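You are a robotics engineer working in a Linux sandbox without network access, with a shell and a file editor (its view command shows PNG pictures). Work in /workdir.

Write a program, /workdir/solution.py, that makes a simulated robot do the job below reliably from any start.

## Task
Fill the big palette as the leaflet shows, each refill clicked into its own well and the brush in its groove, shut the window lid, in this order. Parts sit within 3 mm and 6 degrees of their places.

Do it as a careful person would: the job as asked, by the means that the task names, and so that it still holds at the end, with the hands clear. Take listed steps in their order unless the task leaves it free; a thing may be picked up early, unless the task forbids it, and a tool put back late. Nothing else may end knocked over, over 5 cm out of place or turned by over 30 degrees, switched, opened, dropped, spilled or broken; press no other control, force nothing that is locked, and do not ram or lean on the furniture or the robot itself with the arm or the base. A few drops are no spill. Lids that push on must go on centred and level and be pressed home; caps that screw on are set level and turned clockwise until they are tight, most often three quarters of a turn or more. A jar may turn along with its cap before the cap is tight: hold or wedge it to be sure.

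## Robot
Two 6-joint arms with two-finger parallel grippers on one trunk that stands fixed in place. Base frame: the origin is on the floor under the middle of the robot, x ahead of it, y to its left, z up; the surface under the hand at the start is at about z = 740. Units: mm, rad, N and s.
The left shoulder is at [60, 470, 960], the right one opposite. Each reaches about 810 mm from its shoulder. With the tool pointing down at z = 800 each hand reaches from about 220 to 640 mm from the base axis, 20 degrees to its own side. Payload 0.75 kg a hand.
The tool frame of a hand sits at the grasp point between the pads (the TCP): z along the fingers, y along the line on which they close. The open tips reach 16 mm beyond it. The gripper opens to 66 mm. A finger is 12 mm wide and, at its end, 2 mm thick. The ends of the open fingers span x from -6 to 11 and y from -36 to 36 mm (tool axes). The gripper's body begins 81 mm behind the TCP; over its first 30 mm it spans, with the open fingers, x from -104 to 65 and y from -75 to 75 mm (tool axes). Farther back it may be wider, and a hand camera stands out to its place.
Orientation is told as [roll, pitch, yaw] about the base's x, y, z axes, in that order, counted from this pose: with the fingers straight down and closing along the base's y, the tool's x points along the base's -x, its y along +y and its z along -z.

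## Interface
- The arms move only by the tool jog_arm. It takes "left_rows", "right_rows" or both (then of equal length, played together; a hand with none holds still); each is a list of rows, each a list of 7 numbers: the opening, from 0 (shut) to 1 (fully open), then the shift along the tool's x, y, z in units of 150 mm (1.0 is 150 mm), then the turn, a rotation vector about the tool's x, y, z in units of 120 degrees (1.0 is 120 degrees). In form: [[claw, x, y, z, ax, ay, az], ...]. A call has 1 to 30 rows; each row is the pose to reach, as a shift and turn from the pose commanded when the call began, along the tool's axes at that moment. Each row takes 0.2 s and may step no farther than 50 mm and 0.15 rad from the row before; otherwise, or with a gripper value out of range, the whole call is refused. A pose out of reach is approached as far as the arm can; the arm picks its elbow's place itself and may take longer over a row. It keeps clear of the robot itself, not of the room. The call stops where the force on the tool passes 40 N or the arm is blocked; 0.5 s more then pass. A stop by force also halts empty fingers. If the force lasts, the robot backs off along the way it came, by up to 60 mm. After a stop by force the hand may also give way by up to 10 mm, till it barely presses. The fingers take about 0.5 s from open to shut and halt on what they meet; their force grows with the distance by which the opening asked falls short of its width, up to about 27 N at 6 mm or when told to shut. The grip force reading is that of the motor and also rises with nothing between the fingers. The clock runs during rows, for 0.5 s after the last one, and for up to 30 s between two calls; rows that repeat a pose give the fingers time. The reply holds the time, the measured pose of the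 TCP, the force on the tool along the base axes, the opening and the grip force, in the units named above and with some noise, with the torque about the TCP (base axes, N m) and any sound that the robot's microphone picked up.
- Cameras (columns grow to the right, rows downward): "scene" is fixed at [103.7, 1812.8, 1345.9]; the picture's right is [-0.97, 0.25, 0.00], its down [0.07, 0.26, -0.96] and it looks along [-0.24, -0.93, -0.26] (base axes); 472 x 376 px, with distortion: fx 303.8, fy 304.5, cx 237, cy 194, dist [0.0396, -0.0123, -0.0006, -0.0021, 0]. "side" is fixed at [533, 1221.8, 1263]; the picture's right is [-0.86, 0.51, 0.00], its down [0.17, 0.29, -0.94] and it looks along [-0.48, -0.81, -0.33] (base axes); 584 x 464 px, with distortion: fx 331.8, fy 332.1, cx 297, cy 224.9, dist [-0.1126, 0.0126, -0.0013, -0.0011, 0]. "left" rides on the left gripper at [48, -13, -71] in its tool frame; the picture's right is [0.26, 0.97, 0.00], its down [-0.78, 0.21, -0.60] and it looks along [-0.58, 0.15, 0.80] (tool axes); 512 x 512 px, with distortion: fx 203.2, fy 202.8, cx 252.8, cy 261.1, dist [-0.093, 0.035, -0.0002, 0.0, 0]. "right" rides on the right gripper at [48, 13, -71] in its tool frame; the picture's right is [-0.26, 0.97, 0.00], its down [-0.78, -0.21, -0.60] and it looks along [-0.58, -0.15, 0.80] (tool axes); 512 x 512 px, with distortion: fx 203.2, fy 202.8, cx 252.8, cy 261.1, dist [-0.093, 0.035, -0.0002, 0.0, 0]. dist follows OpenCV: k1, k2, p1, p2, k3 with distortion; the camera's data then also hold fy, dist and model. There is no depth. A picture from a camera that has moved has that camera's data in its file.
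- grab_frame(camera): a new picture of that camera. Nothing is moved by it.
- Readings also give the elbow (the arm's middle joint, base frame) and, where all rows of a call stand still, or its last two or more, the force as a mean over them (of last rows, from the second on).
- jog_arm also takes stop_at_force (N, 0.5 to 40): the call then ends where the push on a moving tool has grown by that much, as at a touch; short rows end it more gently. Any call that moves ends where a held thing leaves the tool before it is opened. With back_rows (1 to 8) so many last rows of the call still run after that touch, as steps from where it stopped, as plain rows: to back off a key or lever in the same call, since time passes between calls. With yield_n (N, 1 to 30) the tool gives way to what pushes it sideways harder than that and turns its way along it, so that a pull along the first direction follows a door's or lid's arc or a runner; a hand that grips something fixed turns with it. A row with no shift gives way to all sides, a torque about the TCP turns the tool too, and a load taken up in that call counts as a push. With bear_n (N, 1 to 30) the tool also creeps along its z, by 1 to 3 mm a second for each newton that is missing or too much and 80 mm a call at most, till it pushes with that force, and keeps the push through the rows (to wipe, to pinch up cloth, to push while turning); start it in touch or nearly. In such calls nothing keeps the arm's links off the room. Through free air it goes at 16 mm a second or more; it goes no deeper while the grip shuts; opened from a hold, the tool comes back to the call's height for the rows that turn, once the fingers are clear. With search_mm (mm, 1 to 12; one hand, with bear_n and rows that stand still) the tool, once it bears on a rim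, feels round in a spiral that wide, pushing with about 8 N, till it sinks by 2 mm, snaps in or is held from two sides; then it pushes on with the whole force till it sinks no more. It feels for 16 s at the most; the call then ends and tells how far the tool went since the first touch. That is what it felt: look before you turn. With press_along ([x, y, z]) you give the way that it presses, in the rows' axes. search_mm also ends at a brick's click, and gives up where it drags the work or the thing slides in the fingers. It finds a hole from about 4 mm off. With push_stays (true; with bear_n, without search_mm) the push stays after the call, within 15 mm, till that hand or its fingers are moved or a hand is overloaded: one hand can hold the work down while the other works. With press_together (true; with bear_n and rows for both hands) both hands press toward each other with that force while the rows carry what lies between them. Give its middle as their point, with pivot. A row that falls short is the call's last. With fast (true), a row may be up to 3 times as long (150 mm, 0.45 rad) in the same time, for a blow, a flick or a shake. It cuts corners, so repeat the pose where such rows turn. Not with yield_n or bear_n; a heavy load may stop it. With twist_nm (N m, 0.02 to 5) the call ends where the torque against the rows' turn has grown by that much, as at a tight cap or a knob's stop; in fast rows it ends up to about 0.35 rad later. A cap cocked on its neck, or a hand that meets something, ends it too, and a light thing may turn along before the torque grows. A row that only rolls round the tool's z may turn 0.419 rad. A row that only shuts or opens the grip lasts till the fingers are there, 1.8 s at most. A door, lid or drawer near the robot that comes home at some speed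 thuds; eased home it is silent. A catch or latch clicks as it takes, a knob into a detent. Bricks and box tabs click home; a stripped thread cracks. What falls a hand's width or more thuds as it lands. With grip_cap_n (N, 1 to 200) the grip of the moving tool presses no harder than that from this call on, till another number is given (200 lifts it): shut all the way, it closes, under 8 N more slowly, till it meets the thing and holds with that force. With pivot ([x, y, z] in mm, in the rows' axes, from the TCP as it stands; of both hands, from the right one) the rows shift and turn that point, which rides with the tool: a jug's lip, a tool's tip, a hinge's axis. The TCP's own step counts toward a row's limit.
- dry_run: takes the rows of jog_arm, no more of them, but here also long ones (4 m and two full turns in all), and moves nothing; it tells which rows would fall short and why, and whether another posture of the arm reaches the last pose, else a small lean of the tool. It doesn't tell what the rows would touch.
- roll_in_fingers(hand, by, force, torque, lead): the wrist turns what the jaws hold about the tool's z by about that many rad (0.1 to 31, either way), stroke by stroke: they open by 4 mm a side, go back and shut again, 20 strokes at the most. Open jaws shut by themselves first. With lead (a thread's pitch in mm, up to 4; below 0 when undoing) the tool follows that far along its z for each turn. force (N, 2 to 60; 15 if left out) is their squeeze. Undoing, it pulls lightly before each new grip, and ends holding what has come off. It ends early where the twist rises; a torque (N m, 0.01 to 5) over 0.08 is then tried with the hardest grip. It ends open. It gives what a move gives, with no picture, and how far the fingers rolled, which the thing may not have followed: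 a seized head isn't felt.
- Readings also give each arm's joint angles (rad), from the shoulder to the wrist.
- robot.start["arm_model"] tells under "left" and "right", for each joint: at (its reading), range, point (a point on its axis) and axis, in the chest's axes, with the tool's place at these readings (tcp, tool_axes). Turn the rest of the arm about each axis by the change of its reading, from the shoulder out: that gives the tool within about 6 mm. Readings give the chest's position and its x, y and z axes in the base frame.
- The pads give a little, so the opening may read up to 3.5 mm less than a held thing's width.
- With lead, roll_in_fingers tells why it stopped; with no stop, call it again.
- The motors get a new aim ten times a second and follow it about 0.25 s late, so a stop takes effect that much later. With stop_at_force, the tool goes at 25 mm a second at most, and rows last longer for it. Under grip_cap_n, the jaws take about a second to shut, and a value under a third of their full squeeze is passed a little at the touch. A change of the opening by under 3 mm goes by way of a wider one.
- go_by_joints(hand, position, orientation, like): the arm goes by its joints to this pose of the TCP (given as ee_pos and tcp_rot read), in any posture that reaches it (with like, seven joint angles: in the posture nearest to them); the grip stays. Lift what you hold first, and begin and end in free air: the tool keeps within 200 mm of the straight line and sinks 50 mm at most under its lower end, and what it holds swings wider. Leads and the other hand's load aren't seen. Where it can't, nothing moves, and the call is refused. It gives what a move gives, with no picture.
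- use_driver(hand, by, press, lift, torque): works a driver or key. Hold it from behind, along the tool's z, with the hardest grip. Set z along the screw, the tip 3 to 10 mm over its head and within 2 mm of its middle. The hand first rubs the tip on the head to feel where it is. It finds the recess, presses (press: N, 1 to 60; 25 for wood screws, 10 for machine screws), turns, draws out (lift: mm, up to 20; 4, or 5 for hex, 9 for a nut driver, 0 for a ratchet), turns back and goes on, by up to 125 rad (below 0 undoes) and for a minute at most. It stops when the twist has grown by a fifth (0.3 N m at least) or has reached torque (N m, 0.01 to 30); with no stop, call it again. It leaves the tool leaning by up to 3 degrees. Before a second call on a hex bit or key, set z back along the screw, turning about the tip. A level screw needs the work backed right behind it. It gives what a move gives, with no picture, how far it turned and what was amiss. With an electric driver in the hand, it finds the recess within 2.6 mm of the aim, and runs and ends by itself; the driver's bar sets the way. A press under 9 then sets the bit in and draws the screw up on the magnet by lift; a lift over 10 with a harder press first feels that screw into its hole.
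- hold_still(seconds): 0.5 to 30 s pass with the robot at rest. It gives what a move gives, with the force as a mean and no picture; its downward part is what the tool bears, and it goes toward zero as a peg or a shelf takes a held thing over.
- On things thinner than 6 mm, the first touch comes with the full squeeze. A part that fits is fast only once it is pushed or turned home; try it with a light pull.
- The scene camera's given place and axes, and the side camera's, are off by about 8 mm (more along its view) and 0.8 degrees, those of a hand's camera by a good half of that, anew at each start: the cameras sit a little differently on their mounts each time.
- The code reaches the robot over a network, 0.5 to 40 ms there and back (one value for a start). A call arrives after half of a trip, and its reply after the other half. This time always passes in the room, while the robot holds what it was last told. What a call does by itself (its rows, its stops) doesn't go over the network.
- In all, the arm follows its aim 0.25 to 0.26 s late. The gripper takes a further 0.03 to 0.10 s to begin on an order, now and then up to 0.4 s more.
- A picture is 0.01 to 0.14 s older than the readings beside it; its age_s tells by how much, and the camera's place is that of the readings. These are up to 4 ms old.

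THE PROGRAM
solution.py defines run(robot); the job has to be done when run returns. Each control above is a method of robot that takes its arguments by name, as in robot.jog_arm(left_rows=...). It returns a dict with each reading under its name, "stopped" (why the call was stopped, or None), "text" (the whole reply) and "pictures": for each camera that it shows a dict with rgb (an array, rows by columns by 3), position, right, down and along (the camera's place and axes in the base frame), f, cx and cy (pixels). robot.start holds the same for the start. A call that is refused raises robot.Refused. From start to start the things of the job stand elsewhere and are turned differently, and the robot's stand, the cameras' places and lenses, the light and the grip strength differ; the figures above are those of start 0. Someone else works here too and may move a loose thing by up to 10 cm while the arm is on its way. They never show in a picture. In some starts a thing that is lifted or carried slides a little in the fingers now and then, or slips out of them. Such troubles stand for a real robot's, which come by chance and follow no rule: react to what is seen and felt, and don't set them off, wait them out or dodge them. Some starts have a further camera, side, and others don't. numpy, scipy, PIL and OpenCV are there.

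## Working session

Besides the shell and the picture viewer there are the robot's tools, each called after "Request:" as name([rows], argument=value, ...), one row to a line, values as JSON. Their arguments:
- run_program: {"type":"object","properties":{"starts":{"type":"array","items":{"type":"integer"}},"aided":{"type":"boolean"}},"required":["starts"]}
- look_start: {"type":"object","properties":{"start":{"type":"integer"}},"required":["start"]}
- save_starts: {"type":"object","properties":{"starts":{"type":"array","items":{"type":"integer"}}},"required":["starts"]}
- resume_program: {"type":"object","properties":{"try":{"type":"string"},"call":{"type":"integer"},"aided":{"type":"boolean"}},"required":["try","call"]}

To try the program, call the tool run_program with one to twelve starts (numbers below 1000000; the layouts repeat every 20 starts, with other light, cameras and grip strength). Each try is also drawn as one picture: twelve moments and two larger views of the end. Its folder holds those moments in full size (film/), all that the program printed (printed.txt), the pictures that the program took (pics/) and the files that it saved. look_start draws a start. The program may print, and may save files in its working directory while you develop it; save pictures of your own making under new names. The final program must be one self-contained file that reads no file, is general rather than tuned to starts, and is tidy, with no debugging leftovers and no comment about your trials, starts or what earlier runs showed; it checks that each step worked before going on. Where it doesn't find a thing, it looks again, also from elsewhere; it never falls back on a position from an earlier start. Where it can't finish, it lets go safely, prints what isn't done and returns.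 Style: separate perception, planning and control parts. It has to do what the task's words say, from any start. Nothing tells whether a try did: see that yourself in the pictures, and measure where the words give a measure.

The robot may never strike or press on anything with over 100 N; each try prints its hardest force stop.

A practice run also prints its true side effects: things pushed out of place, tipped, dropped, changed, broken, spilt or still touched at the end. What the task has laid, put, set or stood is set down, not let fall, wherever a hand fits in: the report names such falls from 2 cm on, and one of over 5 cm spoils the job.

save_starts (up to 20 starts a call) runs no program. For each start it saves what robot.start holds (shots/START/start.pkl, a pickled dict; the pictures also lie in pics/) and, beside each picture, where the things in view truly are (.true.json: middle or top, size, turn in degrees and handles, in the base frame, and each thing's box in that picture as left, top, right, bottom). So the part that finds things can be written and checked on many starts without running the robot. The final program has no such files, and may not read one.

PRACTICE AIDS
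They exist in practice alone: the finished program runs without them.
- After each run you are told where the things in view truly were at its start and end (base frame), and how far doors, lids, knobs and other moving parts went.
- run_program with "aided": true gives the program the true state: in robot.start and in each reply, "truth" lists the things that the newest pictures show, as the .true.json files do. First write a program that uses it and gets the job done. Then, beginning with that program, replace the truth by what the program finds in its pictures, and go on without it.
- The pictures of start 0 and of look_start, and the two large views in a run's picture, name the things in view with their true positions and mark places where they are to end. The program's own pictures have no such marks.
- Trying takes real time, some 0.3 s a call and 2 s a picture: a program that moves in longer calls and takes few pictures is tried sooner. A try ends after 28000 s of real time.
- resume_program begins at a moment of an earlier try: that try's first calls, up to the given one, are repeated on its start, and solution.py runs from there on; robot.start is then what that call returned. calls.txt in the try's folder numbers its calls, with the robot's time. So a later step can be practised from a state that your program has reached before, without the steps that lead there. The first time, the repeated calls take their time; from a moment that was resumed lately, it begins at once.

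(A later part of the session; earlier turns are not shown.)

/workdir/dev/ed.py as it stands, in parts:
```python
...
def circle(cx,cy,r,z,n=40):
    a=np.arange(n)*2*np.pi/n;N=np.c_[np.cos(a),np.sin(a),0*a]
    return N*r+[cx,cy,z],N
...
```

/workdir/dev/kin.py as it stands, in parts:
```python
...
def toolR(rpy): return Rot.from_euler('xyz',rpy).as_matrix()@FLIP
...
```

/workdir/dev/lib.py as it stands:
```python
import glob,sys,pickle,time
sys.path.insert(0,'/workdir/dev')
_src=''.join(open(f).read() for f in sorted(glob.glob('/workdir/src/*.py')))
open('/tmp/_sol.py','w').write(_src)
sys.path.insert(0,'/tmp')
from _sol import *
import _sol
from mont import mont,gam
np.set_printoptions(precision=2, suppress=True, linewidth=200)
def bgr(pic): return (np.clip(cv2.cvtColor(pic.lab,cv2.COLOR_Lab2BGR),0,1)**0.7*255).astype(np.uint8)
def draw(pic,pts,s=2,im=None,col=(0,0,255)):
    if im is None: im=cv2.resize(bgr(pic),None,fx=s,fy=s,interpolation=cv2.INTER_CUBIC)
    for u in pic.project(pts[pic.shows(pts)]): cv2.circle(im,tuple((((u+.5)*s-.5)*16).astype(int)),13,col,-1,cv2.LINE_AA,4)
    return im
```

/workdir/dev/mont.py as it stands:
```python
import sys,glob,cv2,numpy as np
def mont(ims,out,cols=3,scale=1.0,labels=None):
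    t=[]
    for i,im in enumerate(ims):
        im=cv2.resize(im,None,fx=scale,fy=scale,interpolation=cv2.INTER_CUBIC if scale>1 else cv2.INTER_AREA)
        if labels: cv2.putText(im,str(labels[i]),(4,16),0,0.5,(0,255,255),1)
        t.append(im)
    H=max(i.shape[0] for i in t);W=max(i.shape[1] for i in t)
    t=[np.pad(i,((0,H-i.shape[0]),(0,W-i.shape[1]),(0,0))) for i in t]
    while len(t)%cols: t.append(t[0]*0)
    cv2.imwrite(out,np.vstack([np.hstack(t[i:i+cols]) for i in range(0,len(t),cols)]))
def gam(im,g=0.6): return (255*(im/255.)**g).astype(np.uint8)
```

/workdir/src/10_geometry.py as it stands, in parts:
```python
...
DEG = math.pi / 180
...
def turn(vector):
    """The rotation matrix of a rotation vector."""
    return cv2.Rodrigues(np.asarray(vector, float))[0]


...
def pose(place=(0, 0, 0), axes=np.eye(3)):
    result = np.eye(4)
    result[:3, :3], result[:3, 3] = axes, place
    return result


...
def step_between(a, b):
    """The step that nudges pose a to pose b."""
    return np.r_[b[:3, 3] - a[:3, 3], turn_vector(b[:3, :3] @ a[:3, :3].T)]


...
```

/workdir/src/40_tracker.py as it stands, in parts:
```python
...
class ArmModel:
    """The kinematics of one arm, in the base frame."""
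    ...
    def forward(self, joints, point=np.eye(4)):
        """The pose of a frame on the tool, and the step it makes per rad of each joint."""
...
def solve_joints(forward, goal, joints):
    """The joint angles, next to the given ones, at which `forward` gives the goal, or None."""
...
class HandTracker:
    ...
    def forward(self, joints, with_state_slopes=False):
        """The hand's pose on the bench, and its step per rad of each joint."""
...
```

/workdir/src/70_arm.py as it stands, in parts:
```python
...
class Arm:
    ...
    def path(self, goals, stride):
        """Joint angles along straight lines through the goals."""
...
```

```bash
cd /workdir; cat > dev/a9.py <<'E'
from lib import *
from kin import toolR
def series(run,sn,h):
    st=pickle.load(open(f'shots/{sn}/start.pkl','rb'));M=ArmModel(st,h)
    def rq(d): return solve_joints(M.forward,pose(d[h+'_ee_pos'],toolR(d[h+'_tcp_rot'])),np.array(d[h+'_joint angles'])[M.JOINTS])
    q=rq(st);aim=q;out=[]
    for l in pickle.load(open(f'runs/{run}/log.pkl','rb')):
        if l[0]!='call' or l[1]!='jog_arm' or h+'_rows' not in l[2]: continue
        T=M.forward(aim)[0];aims=[];a=aim
        for r in l[2][h+'_rows']:
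            a=solve_joints(M.forward,T@pose(np.array(r[1:4])*150,turn(np.array(r[4:])*120*DEG)),a);aims.append(a)
        q1=rq(l[3]);out.append((q,aim,np.array(aims),q1,M.forward(q1)[0][2,3]-756-16.7,l[3][h+'_wrist_force'],-M.forward(q1,pose((0,0,-130)))[1][2]))
        q=q1;aim=q1 if l[3]['stopped'] else aims[-1]
    return out
if __name__=='__main__':
  im=np.full((1000,1800,3),255,np.uint8)
  for hi,h in enumerate(('left','right')):
    o=series(sys.argv[1],int(sys.argv[2]),h)
    for j in range(6):
        x0,y0=j*300+150,hi*500+250
        cv2.line(im,(x0-140,y0),(x0+140,y0),(0,0,0));cv2.line(im,(x0,y0-240),(x0,y0+240),(0,0,0))
        for k in(-20,-10,10,20): cv2.line(im,(x0-140,y0-k*8),(x0+140,y0-k*8),(200,200,200))
        for q,aim,aims,q1,z,F,g in o:
            if z<10: continue
            dq=(q1-q)[j]*1e3;lag=(q1-aims[-1])[j]*1e3
            cv2.circle(im,(int(x0+np.arcsinh(dq/2)*22),int(y0-lag*8)),3,(int(np.clip((g[1]-250)/1.5,0,255)),0,int(255-np.clip((g[1]-250)/1.5,0,255))),-1)
    print(np.percentile([x[6] for x in o],[0,50,100],axis=0))
  cv2.imwrite('v/a.png',im)
E
python dev/a9.py 009_start0 0
```

```text
[[  0.   335.54 219.37  -1.69  -0.    -0.  ]
 [  0.   508.69 259.1   -0.33   1.65  -0.  ]
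 [  0.   588.98 298.31   0.51   4.23  -0.  ]]
[[  0.   269.65 192.92  -5.43  -1.77  -0.01]
 [ -0.   530.41 272.71  -3.25   0.23  -0.  ]
 [  0.   582.69 293.69   0.51   1.44   0.  ]]
```

View /workdir/v/a.png

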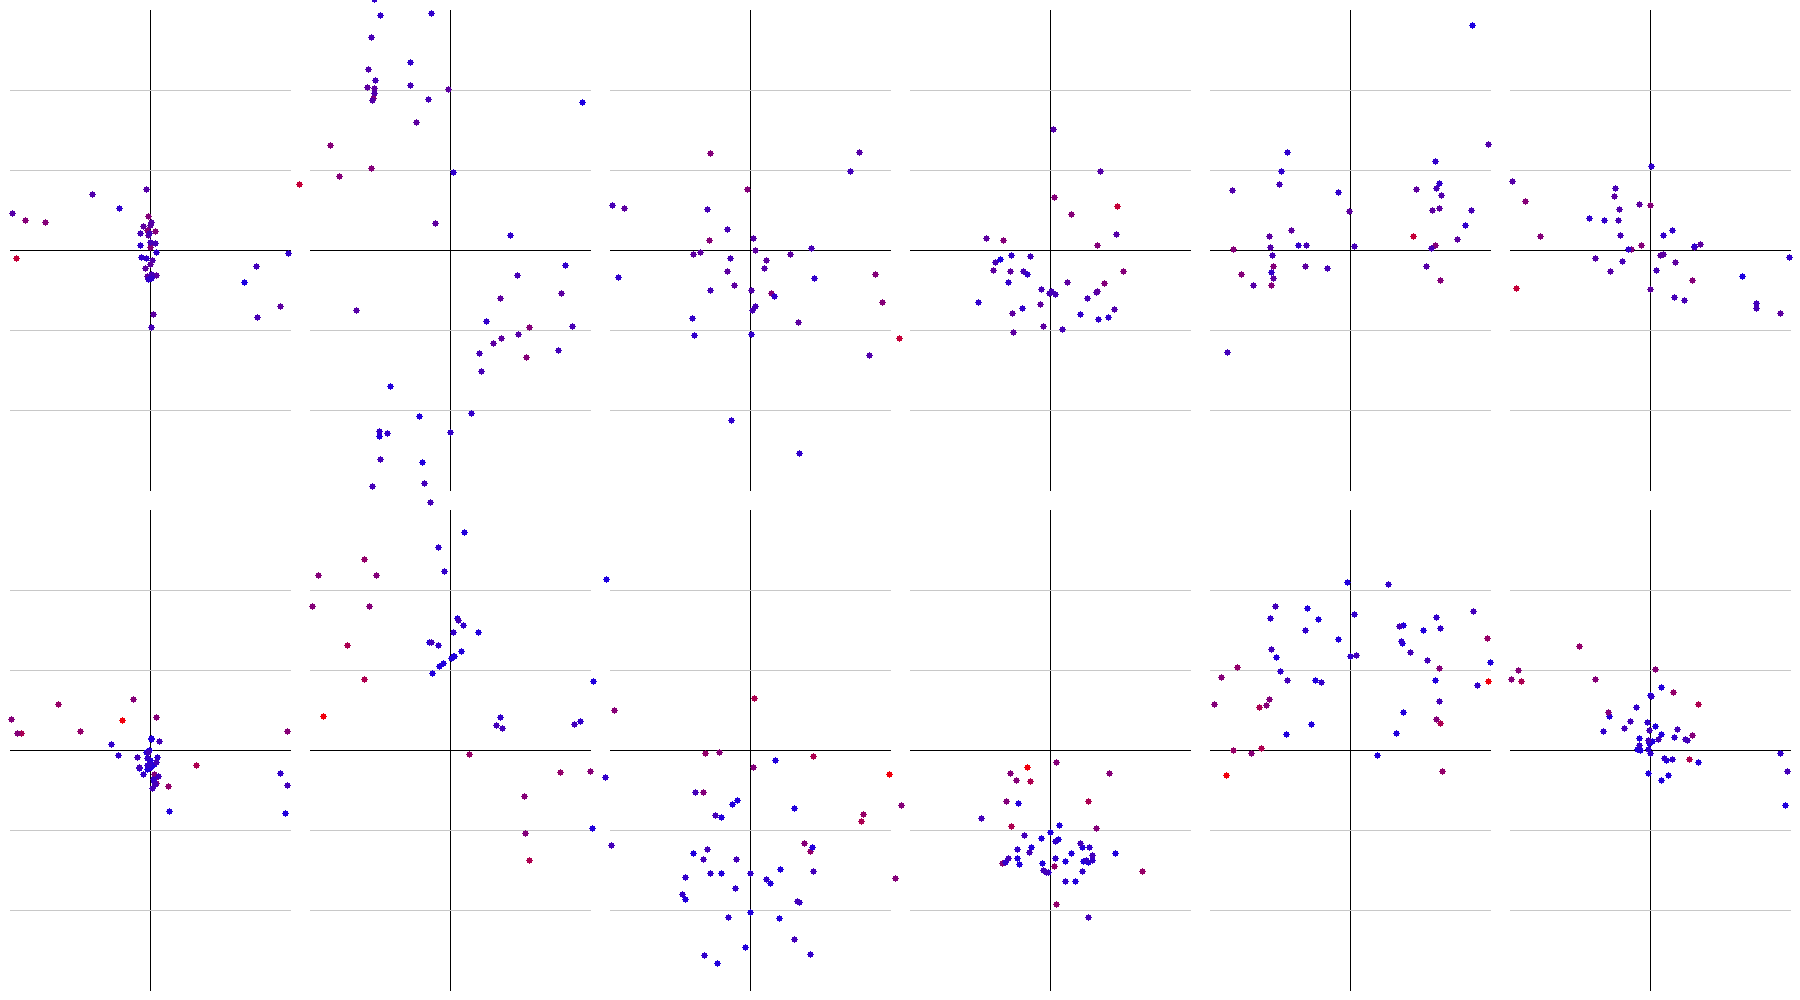

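```bash
cd /workdir; python - <<'E'
import sys;sys.path.insert(0,'dev')
from a9 import *
np.set_printoptions(formatter={'float':lambda x:'%6.1f'%x})
o=series('009_start0',0,'right')
for i,(q,aim,aims,q1,z,F,g) in enumerate(o[:75]):
    print('%2d n%2d z%5.1f'%(i,len(aims),z),'dq',np.clip((q1-q)*1e3,-99,99),'daim',np.clip((aims[-1]-aim)*1e3,-99,99)[[1,2,4]],'lag',(q1-aims[-1])*1e3,'Fz%5.1f'%F[2])
E
```

```text
 0 n16 z201.3 dq [  -3.2  -99.0   99.0   -2.5  -99.0  -99.0] daim [ -99.0   99.0  -99.0] lag [   3.7    4.2   -3.1   -2.2   -3.2    8.6] Fz  1.4
 1 n16 z125.6 dq [  99.0   99.0  -99.0   -8.5  -86.8   99.0] daim [  99.0  -99.0  -89.5] lag [   2.3   -2.6    5.0  -14.2   -0.5    6.4] Fz -1.1
 2 n15 z 79.2 dq [ -62.7    2.0   99.0   66.6  -99.0  -99.0] daim [  -0.0   99.0  -99.0] lag [   5.7   -0.6   -8.1  -15.2   -0.1   13.9] Fz  2.0
 3 n 4 z 14.0 dq [ -23.2   99.0   15.8    0.6  -99.0  -24.8] daim [  99.0   20.4  -99.0] lag [   2.3   -2.8  -12.7  -19.3   10.3   13.0] Fz  4.1
 4 n 2 z  7.3 dq [   0.6   16.3    0.3   10.9  -17.7   -4.9] daim [  19.6   -8.7   -8.1] lag [   1.3   -6.2   -3.6  -21.2    0.7   19.0] Fz  3.7
 5 n 2 z  7.3 dq [  -1.4   -0.4    0.9    1.5    8.0   -2.2] daim [ -11.5    0.3   10.5] lag [  -0.7    4.9   -3.0  -21.1   -1.8   18.2] Fz  0.1
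 6 n 2 z  7.2 dq [  -0.7    0.5   -0.3    7.8   -7.0  -11.7] daim [  -0.4    0.9  -10.4] lag [  -0.1    5.8   -4.2  -18.3    1.6   11.7] Fz  0.2
 7 n 2 z  2.0 dq [   2.6    6.7   11.2  -13.6  -27.4   11.5] daim [  22.4   12.9  -26.2] lag [  -6.1   -9.8   -5.8  -12.3    0.3    0.9] Fz 11.1
 8 n 2 z  2.0 dq [  -0.5    1.6   -3.1    1.5    4.7    3.6] daim [   5.3   -1.2   10.1] lag [  -6.6  -13.5   -7.7  -19.4   -5.1    4.5] Fz  8.1
 9 n 2 z 23.6 dq [   1.9  -48.7   -7.4    0.4   67.1    2.5] daim [ -86.1  -14.8   64.6] lag [  -4.6   23.8   -0.4  -14.5   -2.6    7.1] Fz -5.6
10 n 8 z 31.5 dq [ -99.0  -99.0   99.0    5.5  -60.8  -99.0] daim [ -96.1   99.0  -68.8] lag [   2.0   13.1   -8.9   -6.5    5.3    8.5] Fz -3.4
11 n 2 z 14.2 dq [   8.1   36.8   17.6   -2.0  -55.6    9.0] daim [  63.7    9.4  -50.5] lag [  -1.9  -13.8   -0.8   -4.0    0.2    5.7] Fz  2.9
12 n 2 z  5.2 dq [  -1.5   27.9   -7.2   -3.1  -16.1   -4.0] daim [  23.5  -10.3  -20.8] lag [   5.5   -9.4    2.4   -4.9    4.9    9.9] Fz  3.2
13 n 2 z  5.3 dq [  -2.6    0.3   -1.0   -0.3   -4.7   -8.3] daim [   0.0    0.0    0.0] lag [   2.9   -9.1    1.4   -5.3    0.2    1.5] Fz  2.5
14 n 2 z 23.3 dq [   0.5  -48.6    0.4   -5.5   60.9    5.8] daim [ -66.5   -4.7   57.8] lag [  -3.4    8.8    6.4   -9.5    3.3   -1.1] Fz -7.1
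15 n14 z 17.1 dq [  99.0   99.0  -99.0    1.5   99.0   99.0] daim [  99.0  -99.0   99.0] lag [  -7.9    8.6   -9.8  -14.0   11.0   -6.9] Fz  1.6
16 n 2 z 11.3 dq [   2.1    1.4   17.1    2.2  -28.5    8.9] daim [ -17.2   19.5  -29.1] lag [  -7.7   27.2  -12.2  -13.0   11.6   -1.5] Fz -2.6
17 n 2 z 10.4 dq [   0.4   -1.7    7.5   19.3  -18.2   -6.1] daim [  15.9    2.6   -8.6] lag [  -1.8    9.6   -7.3  -13.0    1.9    4.2] Fz  0.8
18 n 2 z 10.2 dq [   0.1    1.1   -1.7   -3.8   11.2    1.9] daim [  -1.7   -2.2    8.4] lag [  -2.1   12.3   -6.8   -6.7    4.7   -3.2] Fz  0.4
19 n 2 z 10.9 dq [  -0.1    0.4   -3.4   -3.8   -4.7   -1.2] daim [   1.0   -1.7   -8.7] lag [  -2.3   11.7   -8.5  -14.3    8.7    0.0] Fz  1.2
20 n 2 z 11.1 dq [   0.1    0.4   -1.2    4.5    3.1    1.1] daim [   0.4   -3.4   12.5] lag [  -2.1   11.7   -6.3  -13.9   -0.7   -3.9] Fz -0.9
21 n 2 z 12.4 dq [  -0.1   -0.6   -3.4   -1.9   11.1    1.1] daim [   0.3    5.8   -5.2] lag [  -2.3   10.8  -15.5  -12.1   15.6    1.9] Fz  1.7
22 n 2 z 12.3 dq [   0.3   -0.9    2.2   -0.8   -4.0    0.2] daim [  -0.6    3.4   -4.7] lag [  -1.9   10.4  -16.6  -11.1   16.3    1.0] Fz  2.3
23 n 2 z 12.2 dq [   0.0    0.1    0.1    0.0   -0.2   -0.0] daim [  -1.0    3.7   -4.8] lag [  -2.2   11.5  -20.3  -10.3   20.9    0.8] Fz  1.9
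24 n 2 z 11.5 dq [  -0.3    3.3   -4.1    0.9   -6.7   -0.9] daim [   0.1    2.3   -3.5] lag [  -2.5   14.6  -26.7   -9.4   17.6   -0.0] Fz  1.5
25 n 2 z  7.6 dq [   3.8    5.7    1.2  -17.1    4.2    6.7] daim [  23.5  -18.9   13.7] lag [  -8.0   -3.2   -6.7   -9.0    8.2   -6.4] Fz  3.8
26 n 2 z  4.7 dq [   3.2   12.7  -15.5    1.1    8.7    5.3] daim [   2.9    2.2    1.3] lag [  -4.5    6.6  -24.4  -16.1   15.7   -1.1] Fz  4.4
27 n 2 z  4.7 dq [   0.0    0.0   -0.0   -0.0    0.0    0.0] daim [   3.2   -5.6    3.1] lag [  -2.2    3.5  -18.8  -10.5   12.6    0.8] Fz  4.3
28 n 2 z  3.3 dq [  -0.3    3.5   -2.4   -3.5    5.0   -0.2] daim [   0.0    0.0    0.0] lag [  -2.5    7.0  -21.1  -13.9   17.6    0.7] Fz  3.5
29 n 4 z 12.2 dq [   0.1  -14.9   -0.4    2.9   28.5    0.0] daim [ -53.3    3.1   31.2] lag [   1.3   45.4  -24.7  -16.4   14.9    6.8] Fz -5.0
30 n 1 z 13.4 dq [   0.1   -3.8    3.6    4.2   -1.1    1.1] daim [   0.0    0.0    0.0] lag [   1.5   41.6  -21.1  -12.2   13.8    7.8] Fz -4.7
31 n 2 z  9.6 dq [   0.4    3.9    4.7  -10.1  -27.7    0.4] daim [  12.9   14.0  -33.0] lag [   3.8   32.6  -30.4  -15.1   19.1    8.9] Fz -2.1
32 n 2 z 10.1 dq [  -0.9   -2.2    2.9    5.6    8.0   -1.0] daim [  16.9  -26.2   25.0] lag [  -2.3   13.5   -1.3  -14.1    2.0    1.4] Fz -1.0
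33 n 2 z 13.5 dq [   0.0    0.7  -13.1    0.8   10.6    0.5] daim [  -2.2   -1.4   -0.7] lag [  -1.3   16.4  -13.0  -11.2   13.3    2.9] Fz  0.6
34 n 2 z  8.8 dq [  -0.6    0.4   15.3    2.8  -32.4   -5.1] daim [ -10.4   29.3  -35.0] lag [   1.9   27.2  -27.0  -14.9   15.8    4.9] Fz -1.1
35 n 2 z  7.6 dq [   0.5   -4.9   13.7   -3.3   -5.0    1.1] daim [   6.4    2.4    9.0] lag [   1.2   15.9  -15.7  -12.6    1.8   -1.3] Fz  0.0
36 n 2 z  7.4 dq [  -0.2    2.6   -4.5    0.8    4.6    0.8] daim [  22.7   -6.1   -2.3] lag [   2.0   -4.2  -14.1  -17.7    8.7    1.8] Fz  8.0
37 n 2 z  7.3 dq [  -0.7    2.0   -3.7    1.8    2.6   -0.0] daim [   4.6   11.0   -4.2] lag [   0.9   -6.8  -28.8  -15.5   15.5    3.4] Fz 12.0
38 n 2 z  7.2 dq [   0.3    3.0   -5.8   -1.0    4.5    0.8] daim [   6.7    4.5   -5.0] lag [  -0.1  -10.4  -39.1  -13.3   25.0    4.3] Fz 16.4
39 n 2 z  7.1 dq [  -1.1    3.0   -5.6    2.7    4.1   -1.6] daim [   6.6    3.9   -0.5] lag [  -0.7  -14.0  -48.7  -13.0   29.6    4.3] Fz 18.7
40 n 2 z  7.2 dq [   1.2   -6.4   12.3   -2.4  -11.8   -0.8] daim [   8.9    5.2   -0.7] lag [  -1.8  -29.2  -41.6  -10.4   18.5    0.3] Fz 20.9
41 n 2 z  7.2 dq [  -0.1    0.2   -0.3   -0.0    0.0    1.9] daim [   8.5    5.1    3.0] lag [   0.5  -37.5  -47.0  -15.6   15.5    0.5] Fz 23.4
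42 n 2 z  7.1 dq [  -0.3   -0.6    1.5    0.5   -1.8   -0.6] daim [  10.9    6.3   -1.1] lag [  -0.1  -49.0  -51.8  -15.6   14.8    3.7] Fz 29.1
43 n 3 z  7.7 dq [   0.1    1.0   -4.1    0.7    5.9   -1.8] daim [ -57.1  -33.0    1.3] lag [  -1.3    9.1  -22.9  -11.3   19.5    0.6] Fz  4.4
44 n 4 z 27.7 dq [  -0.0  -25.0  -18.8   -4.1   47.8   -0.1] daim [ -55.1  -23.0   58.6] lag [  -0.0   39.2  -18.7  -13.6    8.7   -2.9] Fz -4.5
45 n 1 z 28.5 dq [  -0.3   -3.3    3.7   -0.7   -5.5    1.6] daim [   0.0    0.0    0.0] lag [  -0.3   36.0  -15.0  -14.2    3.2   -1.3] Fz -4.2
46 n13 z 31.0 dq [ -99.0  -99.0   99.0    8.2  -99.0  -99.0] daim [ -99.0   99.0  -99.0] lag [   2.1   18.0   -7.0   -9.8    5.7    9.9] Fz -3.8
47 n 2 z 17.8 dq [   0.6   30.2    0.3   -7.0  -38.7   -6.3] daim [  58.6   -4.5  -39.3] lag [  -4.2  -10.4   -2.1   -6.4    6.3    4.7] Fz  4.0
48 n 2 z  7.7 dq [   0.1   23.5   -0.4    4.4  -13.7    1.1] daim [  22.4    0.5  -16.8] lag [  -3.1   -9.3   -3.1   -8.3    9.4   -3.3] Fz  3.0
49 n 2 z  7.1 dq [   0.1    0.1    2.6    1.5   -4.7   -0.1] daim [   1.1    5.2    3.6] lag [  -1.6  -10.4   -5.7   -1.3    1.1    1.7] Fz  3.6
50 n 2 z  6.1 dq [   0.2    2.7   -0.7    0.1   -2.0    0.1] daim [   1.0    2.6   -4.7] lag [  -1.4   -8.7   -9.1    0.4    3.8    1.9] Fz  3.7
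51 n 2 z  5.0 dq [  -0.2    1.1    2.6   -9.0   -0.8    2.9] daim [   0.1   -0.7    4.5] lag [  -1.9   -7.7   -5.8   -6.2   -1.4   -0.3] Fz  2.8
52 n 2 z  5.0 dq [  -0.1    0.6   -1.0    3.1    4.9    0.9] daim [ -10.0    2.6   -5.9] lag [  -1.8    2.8   -9.3  -13.4    9.4    9.7] Fz  1.2
53 n 2 z  5.4 dq [   0.3    0.8   -3.4   -0.1    2.6    0.5] daim [   0.5   -1.0   -3.6] lag [  -1.4    3.1  -11.7  -14.3   15.5   11.1] Fz  1.4
54 n 2 z  5.7 dq [  -0.7   -0.6    0.1    9.1   -7.1   -8.0] daim [   0.0    0.0    0.0] lag [  -2.1    2.5  -11.6   -5.2    8.3    3.0] Fz  1.3
55 n 2 z 19.7 dq [   0.5  -27.9   -8.3   -6.0   58.6    6.8] daim [ -47.2  -14.6   56.7] lag [  -3.1   21.8   -5.3   -2.9   10.2    1.9] Fz -5.1
56 n10 z 18.8 dq [  99.0   99.0  -99.0   -4.2   99.0   99.0] daim [  99.0  -99.0   99.0] lag [  -2.9    3.6   -3.4  -12.4    8.0   -0.4] Fz  2.0
57 n 2 z 13.4 dq [  -5.6    9.9    0.0    6.0  -23.2    0.0] daim [   9.4   12.1  -24.9] lag [   0.6    4.1  -15.4  -12.2    9.8   -0.4] Fz  3.1
58 n 2 z  8.9 dq [   0.2    7.5    1.3    4.0   -1.1    0.3] daim [   9.0   -5.8    0.9] lag [  -1.6    2.6   -8.3  -17.8    7.8   11.4] Fz  1.6
59 n 2 z  9.1 dq [   0.1    1.7   -3.9    2.4    2.7   -4.7] daim [ -22.4    1.3   -1.0] lag [  -1.6   26.7  -13.5  -17.1   11.5    7.9] Fz -3.4
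60 n 2 z 11.4 dq [  -0.2   -1.1   -5.9    1.5   10.3   -0.1] daim [   0.2   -3.9    8.3] lag [  -1.9   25.4  -15.5  -16.4   13.5    0.1] Fz -2.2
61 n 2 z 11.6 dq [  -0.0   -1.1    1.6    0.5   -7.3    1.4] daim [  11.2    2.4   -8.7] lag [  -1.8   13.1  -16.2  -11.4   14.9   -1.1] Fz  0.1
62 n 2 z 11.5 dq [  -0.1    1.3   -2.2    0.5    0.1   -0.3] daim [  -1.1    2.4    3.4] lag [  -1.8   15.5  -20.9  -11.4   11.6    3.5] Fz  0.9
63 n 2 z  9.6 dq [   0.3   -1.3    9.3   -0.3   -7.2   -0.1] daim [   1.3    1.2    0.0] lag [  -1.5   12.9  -12.8  -12.3    4.4    3.6] Fz -0.2
64 n 2 z  8.1 dq [   2.8    1.5    1.9  -13.0  -10.6    7.5] daim [  -9.1   14.9  -26.6] lag [  -6.2   23.5  -25.8  -12.5   20.4    0.5] Fz  0.9
65 n 2 z  5.3 dq [   2.4   -2.2   14.5    0.3  -12.4    1.5] daim [  -2.0    2.2    2.4] lag [  -0.8   23.3  -13.5  -20.2    5.6    7.4] Fz -1.8
66 n 2 z  4.9 dq [  -2.6    2.1   -2.5    7.7    2.3   -5.7] daim [  25.7   -8.3    2.6] lag [   1.4   -0.2   -7.6  -12.5    5.3    4.4] Fz  2.8
67 n 2 z  4.6 dq [  -0.2   -0.2    1.4    0.0   -1.2   -0.3] daim [  -6.9    6.0   -6.3] lag [  -1.9    6.5  -12.2  -11.8   10.4    3.5] Fz  1.1
68 n 2 z  4.6 dq [   0.8    0.5   -1.0   -1.9   -0.4    0.6] daim [   0.0    0.0    0.0] lag [  -1.2    6.9  -13.2  -13.7   10.0    4.0] Fz  1.1
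69 n 4 z 19.1 dq [   0.7  -17.0  -18.6   -7.3   51.8    2.4] daim [ -49.6  -15.9   45.3] lag [  -0.9   39.6  -15.9  -14.1   16.6   -1.2] Fz -5.3
70 n 1 z 19.5 dq [  -0.2    0.0   -1.4    0.5    0.4    2.7] daim [   0.0    0.0    0.0] lag [  -1.1   39.6  -17.4  -13.6   17.0    1.5] Fz -5.4
71 n 2 z 15.5 dq [  -3.9   -0.5   15.8    6.8  -36.9   -8.3] daim [  16.8   23.9  -36.4] lag [  -0.7   22.3  -25.5  -13.8   16.4    2.3] Fz -0.8
72 n 2 z 12.8 dq [  -0.6    0.3    9.2    5.1   -3.5   -1.0] daim [   7.9    2.8    4.5] lag [  -3.0   14.7  -19.1  -13.8    8.5    0.6] Fz -0.6
73 n 2 z  7.5 dq [   2.9    7.4    3.8  -15.0   -9.1    8.4] daim [  17.9    2.5  -14.7] lag [  -6.4    4.2  -17.9  -14.4   14.0   -0.3] Fz  4.7
74 n 2 z  7.4 dq [  -0.5   -1.0    2.4    1.1   -3.1   -1.1] daim [   5.0   -2.1    4.7] lag [  -2.9   -1.9  -13.4  -21.3    6.3    6.6] Fz  7.7
```

```bash
cd /workdir; python - <<'E'
import sys;sys.path.insert(0,'dev')
from a9 import *
np.set_printoptions(formatter={'float':lambda x:'%6.1f'%x})
st=pickle.load(open(f'shots/0/start.pkl','rb'));M=ArmModel(st,'right')
o=series('009_start0',0,'right')
L=[l for l in pickle.load(open(f'runs/009_start0/log.pkl','rb')) if l[0]=='call' and l[1]=='jog_arm' and 'right_rows' in l[2]]
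for i,(q,aim,aims,q1,z,F,g) in list(enumerate(o))[3:60]:
    T,J=M.forward(q1);W=np.r_[F,np.array(L[i][3]['right_ft_torque'])*1e3]
    print('%2d z%5.1f'%(i,z),'dq',np.clip((q1-q)*1e3,-99,99)[[0,1,2,4]],'lag',(q1-aims[-1])[[0,1,2,4]]*1e3,'tau',(J.T@W/1e3),'cart',step_between(M.forward(aims[-1])[0],T)[:3])
E
```

```text
 3 z 14.0 dq [ -23.2   99.0   15.8  -99.0] lag [   2.3   -2.8  -12.7   10.3] tau [   0.4   -1.5   -0.7    0.2    0.2    0.0] cart [   3.5    1.6    3.7]
 4 z  7.3 dq [   0.6   16.3    0.3  -17.7] lag [   1.3   -6.2   -3.6    0.7] tau [   0.3   -1.3   -0.2    0.0    0.3   -0.1] cart [   3.3    0.2    3.1]
 5 z  7.3 dq [  -1.4   -0.4    0.9    8.0] lag [  -0.7    4.9   -3.0   -1.8] tau [  -0.2   -0.4   -0.7   -0.1   -0.4   -0.0] cart [   2.9   -1.7   -1.5]
 6 z  7.2 dq [  -0.7    0.5   -0.3   -7.0] lag [  -0.1    5.8   -4.2    1.6] tau [  -0.0    0.1    0.2    0.0    0.2    0.0] cart [   2.1   -1.5   -1.7]
 7 z  2.0 dq [   2.6    6.7   11.2  -27.4] lag [  -6.1   -9.8   -5.8    0.3] tau [  -0.3   -4.8   -3.2   -0.1   -0.3   -0.0] cart [   5.9    0.5    5.1]
 8 z  2.0 dq [  -0.5    1.6   -3.1    4.7] lag [  -6.6  -13.5   -7.7   -5.1] tau [  -0.2   -2.6    0.1   -0.2    0.8   -0.1] cart [   8.5    1.7    6.9]
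 9 z 23.6 dq [   1.9  -48.7   -7.4   67.1] lag [  -4.6   23.8   -0.4   -2.6] tau [  -0.1    1.9    0.1   -0.1   -0.5    0.0] cart [   1.1   -5.0   -9.8]
10 z 31.5 dq [ -99.0  -99.0   99.0  -60.8] lag [   2.0   13.1   -8.9    5.3] tau [   0.0    0.0   -2.7    0.1   -1.6    0.0] cart [   0.5    0.2   -3.1]
11 z 14.2 dq [   8.1   36.8   17.6  -55.6] lag [  -1.9  -13.8   -0.8    0.2] tau [  -0.2   -0.9   -0.2   -0.1    0.2   -0.0] cart [   2.9    0.4    5.2]
12 z  5.2 dq [  -1.5   27.9   -7.2  -16.1] lag [   5.5   -9.4    2.4    4.9] tau [   0.1   -0.2    1.5    0.1    1.1    0.1] cart [  -1.1    1.1    3.0]
13 z  5.3 dq [  -2.6    0.3   -1.0   -4.7] lag [   2.9   -9.1    1.4    0.2] tau [  -0.2   -0.2    1.4   -0.1    0.8   -0.0] cart [   0.6    0.9    3.1]
14 z 23.3 dq [   0.5  -48.6    0.4   60.9] lag [  -3.4    8.8    6.4    3.3] tau [  -0.4    2.5    1.4   -0.2   -0.1   -0.1] cart [  -2.8   -4.6   -4.7]
15 z 17.1 dq [  99.0   99.0  -99.0   99.0] lag [  -7.9    8.6   -9.8   11.0] tau [  -0.0    2.2    4.5   -0.2    3.7   -0.1] cart [   5.7   -4.6   -2.3]
16 z 11.3 dq [   2.1    1.4   17.1  -28.5] lag [  -7.7   27.2  -12.2   11.6] tau [   0.0    2.3    2.1   -0.1    1.0   -0.1] cart [   4.1   -6.6  -12.5]
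17 z 10.4 dq [   0.4   -1.7    7.5  -18.2] lag [  -1.8    9.6   -7.3    1.9] tau [   0.0   -1.8   -2.3    0.1   -1.5    0.1] cart [   3.0   -1.9   -3.7]
18 z 10.2 dq [   0.1    1.1   -1.7   11.2] lag [  -2.1   12.3   -6.8    4.7] tau [   0.3    1.8    3.1    0.1    2.3    0.0] cart [   1.5   -2.3   -5.3]
19 z 10.9 dq [  -0.1    0.4   -3.4   -4.7] lag [  -2.3   11.7   -8.5    8.7] tau [   0.4   -0.3    0.2    0.2    0.5   -0.0] cart [   2.7   -3.4   -4.6]
20 z 11.1 dq [   0.1    0.4   -1.2    3.1] lag [  -2.1   11.7   -6.3   -0.7] tau [  -0.2   -0.9   -1.9   -0.1   -1.6   -0.1] cart [   3.2   -2.2   -5.2]
21 z 12.4 dq [  -0.1   -0.6   -3.4   11.1] lag [  -2.3   10.8  -15.5   15.6] tau [   0.3    1.6    3.6    0.0    3.0   -0.0] cart [   2.7   -2.6   -2.0]
22 z 12.3 dq [   0.3   -0.9    2.2   -4.0] lag [  -1.9   10.4  -16.6   16.3] tau [   0.6    0.2    1.6    0.2    1.7    0.0] cart [   2.4   -2.1   -1.4]
23 z 12.2 dq [   0.0    0.1    0.1   -0.2] lag [  -2.2   11.5  -20.3   20.9] tau [  -0.1    0.4    1.7    0.0    1.7    0.0] cart [   2.4   -2.2   -0.9]
24 z 11.5 dq [  -0.3    3.3   -4.1   -6.7] lag [  -2.5   14.6  -26.7   17.6] tau [  -0.2   -1.6   -1.6    0.0   -0.8    0.0] cart [   3.3   -0.6   -0.9]
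25 z  7.6 dq [   3.8    5.7    1.2    4.2] lag [  -8.0   -3.2   -6.7    8.2] tau [   0.1   -0.0    2.2   -0.0    2.4   -0.1] cart [   5.9   -2.6    3.7]
26 z  4.7 dq [   3.2   12.7  -15.5    8.7] lag [  -4.5    6.6  -24.4   15.7] tau [   0.5    0.1    2.8   -0.1    3.0   -0.1] cart [   6.1   -0.9    3.0]
27 z  4.7 dq [   0.0    0.0   -0.0    0.0] lag [  -2.2    3.5  -18.8   12.6] tau [   0.3   -0.8    1.3   -0.0    1.8   -0.0] cart [   3.8    0.0    3.3]
28 z  3.3 dq [  -0.3    3.5   -2.4    5.0] lag [  -2.5    7.0  -21.1   17.6] tau [   0.4    1.0    3.5   -0.0    3.3   -0.0] cart [   4.0   -1.3    1.9]
29 z 12.2 dq [   0.1  -14.9   -0.4   28.5] lag [   1.3   45.4  -24.7   14.9] tau [   0.2    2.2    0.5   -0.0   -0.8    0.0] cart [  -0.0   -4.7  -19.4]
30 z 13.4 dq [   0.1   -3.8    3.6   -1.1] lag [   1.5   41.6  -21.1   13.8] tau [   0.2    1.7   -0.2    0.0   -1.2    0.1] cart [  -0.8   -4.3  -18.2]
31 z  9.6 dq [   0.4    3.9    4.7  -27.7] lag [   3.8   32.6  -30.4   19.1] tau [  -0.3   -1.4   -3.5    0.1   -3.0    0.1] cart [  -0.1   -1.4  -10.3]
32 z 10.1 dq [  -0.9   -2.2    2.9    8.0] lag [  -2.3   13.5   -1.3    2.0] tau [   0.3    2.2    2.8   -0.1    1.8   -0.0] cart [   2.2   -4.2   -7.6]
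33 z 13.5 dq [   0.0    0.7  -13.1   10.6] lag [  -1.3   16.4  -13.0   13.3] tau [   0.1    1.7    3.0   -0.1    2.4    0.0] cart [   1.5   -3.2   -5.9]
34 z  8.8 dq [  -0.6    0.4   15.3  -32.4] lag [   1.9   27.2  -27.0   15.8] tau [  -0.1   -1.6   -3.2    0.0   -2.6    0.1] cart [   1.1   -1.4   -8.2]
35 z  7.6 dq [   0.5   -4.9   13.7   -5.0] lag [   1.2   15.9  -15.7    1.8] tau [   0.6   -0.0    0.1    0.3    0.0    0.1] cart [   2.0    0.0   -4.8]
36 z  7.4 dq [  -0.2    2.6   -4.5    4.6] lag [   2.0   -4.2  -14.1    8.7] tau [  -0.2   -3.8   -1.2   -0.1    0.9   -0.1] cart [   3.4    1.3    6.3]
37 z  7.3 dq [  -0.7    2.0   -3.7    2.6] lag [   0.9   -6.8  -28.8   15.5] tau [   0.3   -5.1   -0.7    0.1    2.1    0.0] cart [   5.2    4.0   12.0]
38 z  7.2 dq [   0.3    3.0   -5.8    4.5] lag [  -0.1  -10.4  -39.1   25.0] tau [  -0.3   -7.8   -2.3    0.0    1.9    0.0] cart [   6.3    5.4   17.1]
39 z  7.1 dq [  -1.1    3.0   -5.6    4.1] lag [  -0.7  -14.0  -48.7   29.6] tau [   0.3   -8.8   -2.3    0.1    2.3    0.0] cart [   7.8    7.5   21.9]
40 z  7.2 dq [   1.2   -6.4   12.3  -11.8] lag [  -1.8  -29.2  -41.6   18.5] tau [   0.5  -11.3   -4.8    0.3    1.0    0.0] cart [   9.6   10.3   28.5]
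41 z  7.2 dq [  -0.1    0.2   -0.3    0.0] lag [   0.5  -37.5  -47.0   15.5] tau [   0.3  -14.2   -7.9    0.1   -0.7   -0.1] cart [  11.4   13.8   34.6]
42 z  7.1 dq [  -0.3   -0.6    1.5   -1.8] lag [  -0.1  -49.0  -51.8   14.8] tau [   0.1  -17.6   -9.7    0.2   -0.8    0.0] cart [  13.9   17.1   42.4]
43 z  7.7 dq [   0.1    1.0   -4.1    5.9] lag [  -1.3    9.1  -22.9   19.5] tau [   0.3   -0.2    2.3    0.1    2.6    0.0] cart [   2.8   -0.8    1.2]
44 z 27.7 dq [  -0.0  -25.0  -18.8   47.8] lag [  -0.0   39.2  -18.7    8.7] tau [  -0.0    0.0   -2.9    0.1   -3.2   -0.0] cart [   0.8   -3.8  -17.5]
45 z 28.5 dq [  -0.3   -3.3    3.7   -5.5] lag [  -0.3   36.0  -15.0    3.2] tau [  -0.4   -1.1   -4.7    0.1   -4.5    0.0] cart [   1.4   -3.4  -16.7]
46 z 31.0 dq [ -99.0  -99.0   99.0  -99.0] lag [   2.1   18.0   -7.0    5.7] tau [   0.1    0.2   -3.0    0.2   -1.9    0.1] cart [  -0.7   -1.2   -6.3]
47 z 17.8 dq [   0.6   30.2    0.3  -38.7] lag [  -4.2  -10.4   -2.1    6.3] tau [  -0.4   -1.3   -0.2   -0.1    0.4   -0.1] cart [   2.7   -1.4    5.0]
48 z  7.7 dq [   0.1   23.5   -0.4  -13.7] lag [  -3.1   -9.3   -3.1    9.4] tau [   0.0   -0.6    0.7   -0.2    0.7   -0.1] cart [   2.3   -1.4    4.7]
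49 z  7.1 dq [   0.1    0.1    2.6   -4.7] lag [  -1.6  -10.4   -5.7    1.1] tau [  -0.4   -1.8   -1.5   -0.1   -0.3   -0.0] cart [   3.8    1.6    5.8]
50 z  6.1 dq [   0.2    2.7   -0.7   -2.0] lag [  -1.4   -8.7   -9.1    3.8] tau [   0.1   -1.6   -1.0    0.1   -0.0    0.0] cart [   4.0    2.2    5.8]
51 z  5.0 dq [  -0.2    1.1    2.6   -0.8] lag [  -1.9   -7.7   -5.8   -1.4] tau [  -0.1   -0.8    0.5   -0.0    0.5   -0.0] cart [   4.3    0.9    4.6]
52 z  5.0 dq [  -0.1    0.6   -1.0    4.9] lag [  -1.8    2.8   -9.3    9.4] tau [   0.2    0.3    1.5   -0.0    0.9    0.0] cart [   2.6   -1.4    0.7]
53 z  5.4 dq [   0.3    0.8   -3.4    2.6] lag [  -1.4    3.1  -11.7   15.5] tau [  -0.3    0.5    2.3   -0.2    1.2   -0.0] cart [   2.3   -1.5    1.1]
54 z  5.7 dq [  -0.7   -0.6    0.1   -7.1] lag [  -2.1    2.5  -11.6    8.3] tau [   0.3   -0.4   -0.1    0.2    0.1    0.0] cart [   3.0    0.2    1.4]
55 z 19.7 dq [   0.5  -27.9   -8.3   58.6] lag [  -3.1   21.8   -5.3   10.2] tau [  -0.4    2.0    0.8   -0.1   -0.3   -0.0] cart [  -1.9   -3.4   -8.3]
56 z 18.8 dq [  99.0   99.0  -99.0   99.0] lag [  -2.9    3.6   -3.4    8.0] tau [   0.1    1.1    3.7   -0.0    2.7   -0.0] cart [   2.6   -3.1   -1.2]
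57 z 13.4 dq [  -5.6    9.9    0.0  -23.2] lag [   0.6    4.1  -15.4    9.8] tau [   0.1   -1.6   -0.8   -0.1    0.1   -0.1] cart [   2.6    0.7    1.9]
58 z  8.9 dq [   0.2    7.5    1.3   -1.1] lag [  -1.6    2.6   -8.3    7.8] tau [   0.2    0.6    2.1   -0.0    1.7    0.0] cart [   3.7   -1.8    0.6]
59 z  9.1 dq [   0.1    1.7   -3.9    2.7] lag [  -1.6   26.7  -13.5   11.5] tau [  -0.0    1.7    0.6   -0.0   -0.3    0.1] cart [   1.8   -4.6  -11.4]
```

```bash
cd /workdir; cat > dev/a10.py <<'E'
from lib import *
from kin import toolR
im=np.full((1200,1800,3),255,np.uint8)
n=0
for run,sn in (('005_start0',0),('005_start13',13),('005_start17',17),('005_start7',7)):
  st=pickle.load(open(f'shots/{sn}/start.pkl','rb'))
  for h in ('right','left'):
    M=ArmModel(st,h);qp=None;R=[]
    for l in pickle.load(open(f'runs/{run}/log.pkl','rb')):
        if l[0]!='jog' or l[1]!=h:continue
        d=l[4];q=np.array(d[h+'_joint angles'])[M.JOINTS]
        q=solve_joints(M.forward,pose(d[h+'_ee_pos'],toolR(d[h+'_tcp_rot'])),q);qc=solve_joints(M.forward,pose(l[5],l[6]),q)
        if qc is not None and qp is not None and np.abs(qc-q).max()<.06: R.append((q-qp,q-qc,-M.forward(q,pose((0,0,-130)))[1][2],len(l[2]),q))
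        qp=q
    for k,j in enumerate((1,2,4)):
        x0,y0=(n%4)*450+20,(n//4)*600+k*200+110
        for m in(-20,-10,0,10,20): cv2.line(im,(x0,y0-m*3),(x0+400,y0-m*3),(200,200,200) if m else (0,0,0))
        for dq,lag,g,nr,q in R:
            if abs(dq[j])<.004: continue
            cv2.circle(im,(int(x0+g[1]-200),int(y0-lag[j]*3e3)),3,(255,0,0) if dq[j]>0 else (0,0,255),-1 if nr<3 else 1)
    n+=1
cv2.imwrite('v/a.png',im)
E
python dev/a10.py
```

```text
(no output)
```

View /workdir/v/a.png

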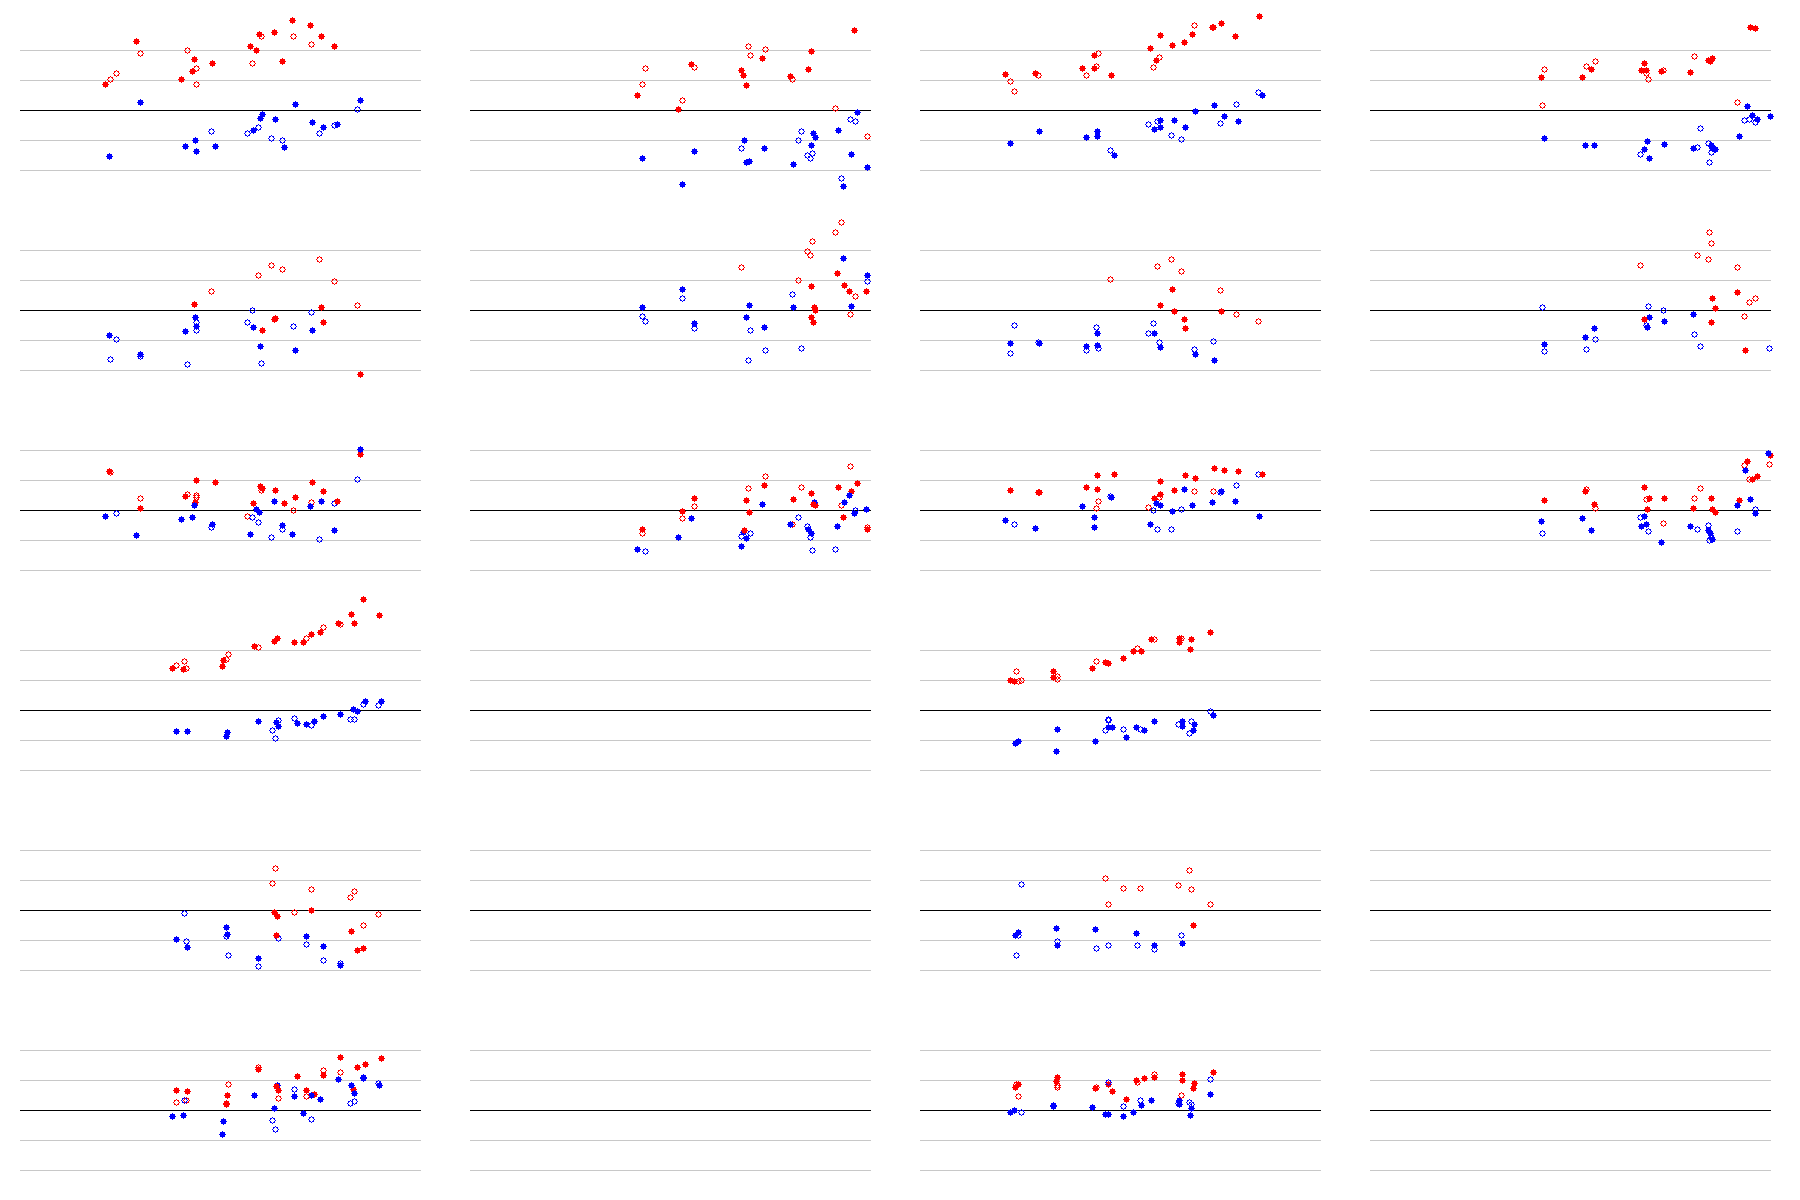

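```bash
cd /workdir; python - <<'E'
import pickle,numpy as np,cv2
L=[l for l in pickle.load(open('runs/003_start0/log.pkl','rb')) if l[0]=='pic']
ims=[]
for i,l in enumerate(L):
    h=l[1];print(i,h,l[2],l[4].get(h+'_ee_pos'),l[4].get(h+'_tcp_rot'))
    im=(255*(l[3]['pictures'][h]['rgb'][...,::-1]/255.)**.7).astype(np.uint8);im=cv2.resize(im,(384,384),interpolation=cv2.INTER_AREA);cv2.putText(im,str(i),(5,25),0,.8,(0,0,255),2);ims.append(im)
while len(ims)%5: ims.append(ims[0]*0)
cv2.imwrite('v/a.png',np.vstack([np.hstack(ims[i:i+5]) for i in range(0,len(ims),5)]))
E
```

```text
0 right view [332.9, -201.3, 903.3] [0.0, -0.007, 0.002]
1 right view [332.1, -61.7, 879.9] [-0.012, -0.002, 0.002]
2 right view [305.3, -60.9, 832.6] [-0.002, -0.011, -0.002]
3 right view [303.1, -62.5, 878.8] [-0.011, 0.422, -0.004]
4 right view [427.7, -60.8, 850.8] [-0.009, 0.007, 0.002]
5 right view [303.3, -101.6, 843.9] [-0.002, 0.021, 1.562]
6 right view [303.3, -64.2, 800.7] [-0.005, 0.011, 1.569]
7 right view [292.1, -129.7, 783.1] [0.002, 0.018, 1.567]
8 right view [355.9, -132.7, 790.6] [-0.007, 0.005, 1.567]
9 right view [471.0, -132.9, 810.1] [-0.003, 0.007, 1.566]
10 right view [377.6, -239.3, 804.5] [0.005, 0.008, 1.569]
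11 right view [375.6, -327.4, 808.1] [-0.003, 0.005, 0.014]
12 right view [378.6, -326.8, 804.8] [-0.014, -0.007, 1.566]
13 right claw [374.3, -303.9, 895.1] [0.011, 0.007, 1.567]
14 right claw [374.9, -303.8, 895.5] [0.011, 0.007, 1.567]
15 right claw [375.1, -303.6, 895.8] [0.011, 0.007, 1.567]
16 right claw [375.1, -303.5, 896.3] [0.009, 0.007, 1.567]
17 right claw [375.4, -303.2, 896.5] [0.007, 0.005, 1.568]
18 left view [329.5, 132.8, 854.6] [-0.002, -0.003, -1.571]
19 left view [370.9, 129.2, 805.1] [-0.002, -0.003, -1.573]
20 left view [283.2, 33.2, 823.4] [0.004, -0.003, -1.576]
21 left other [374.7, -17.9, 901.6] [0.002, -0.428, -1.572]
22 left other [374.7, -17.9, 901.6] [0.002, -0.428, -1.572]
23 left other [374.7, -17.9, 901.6] [0.002, -0.428, -1.572]
```

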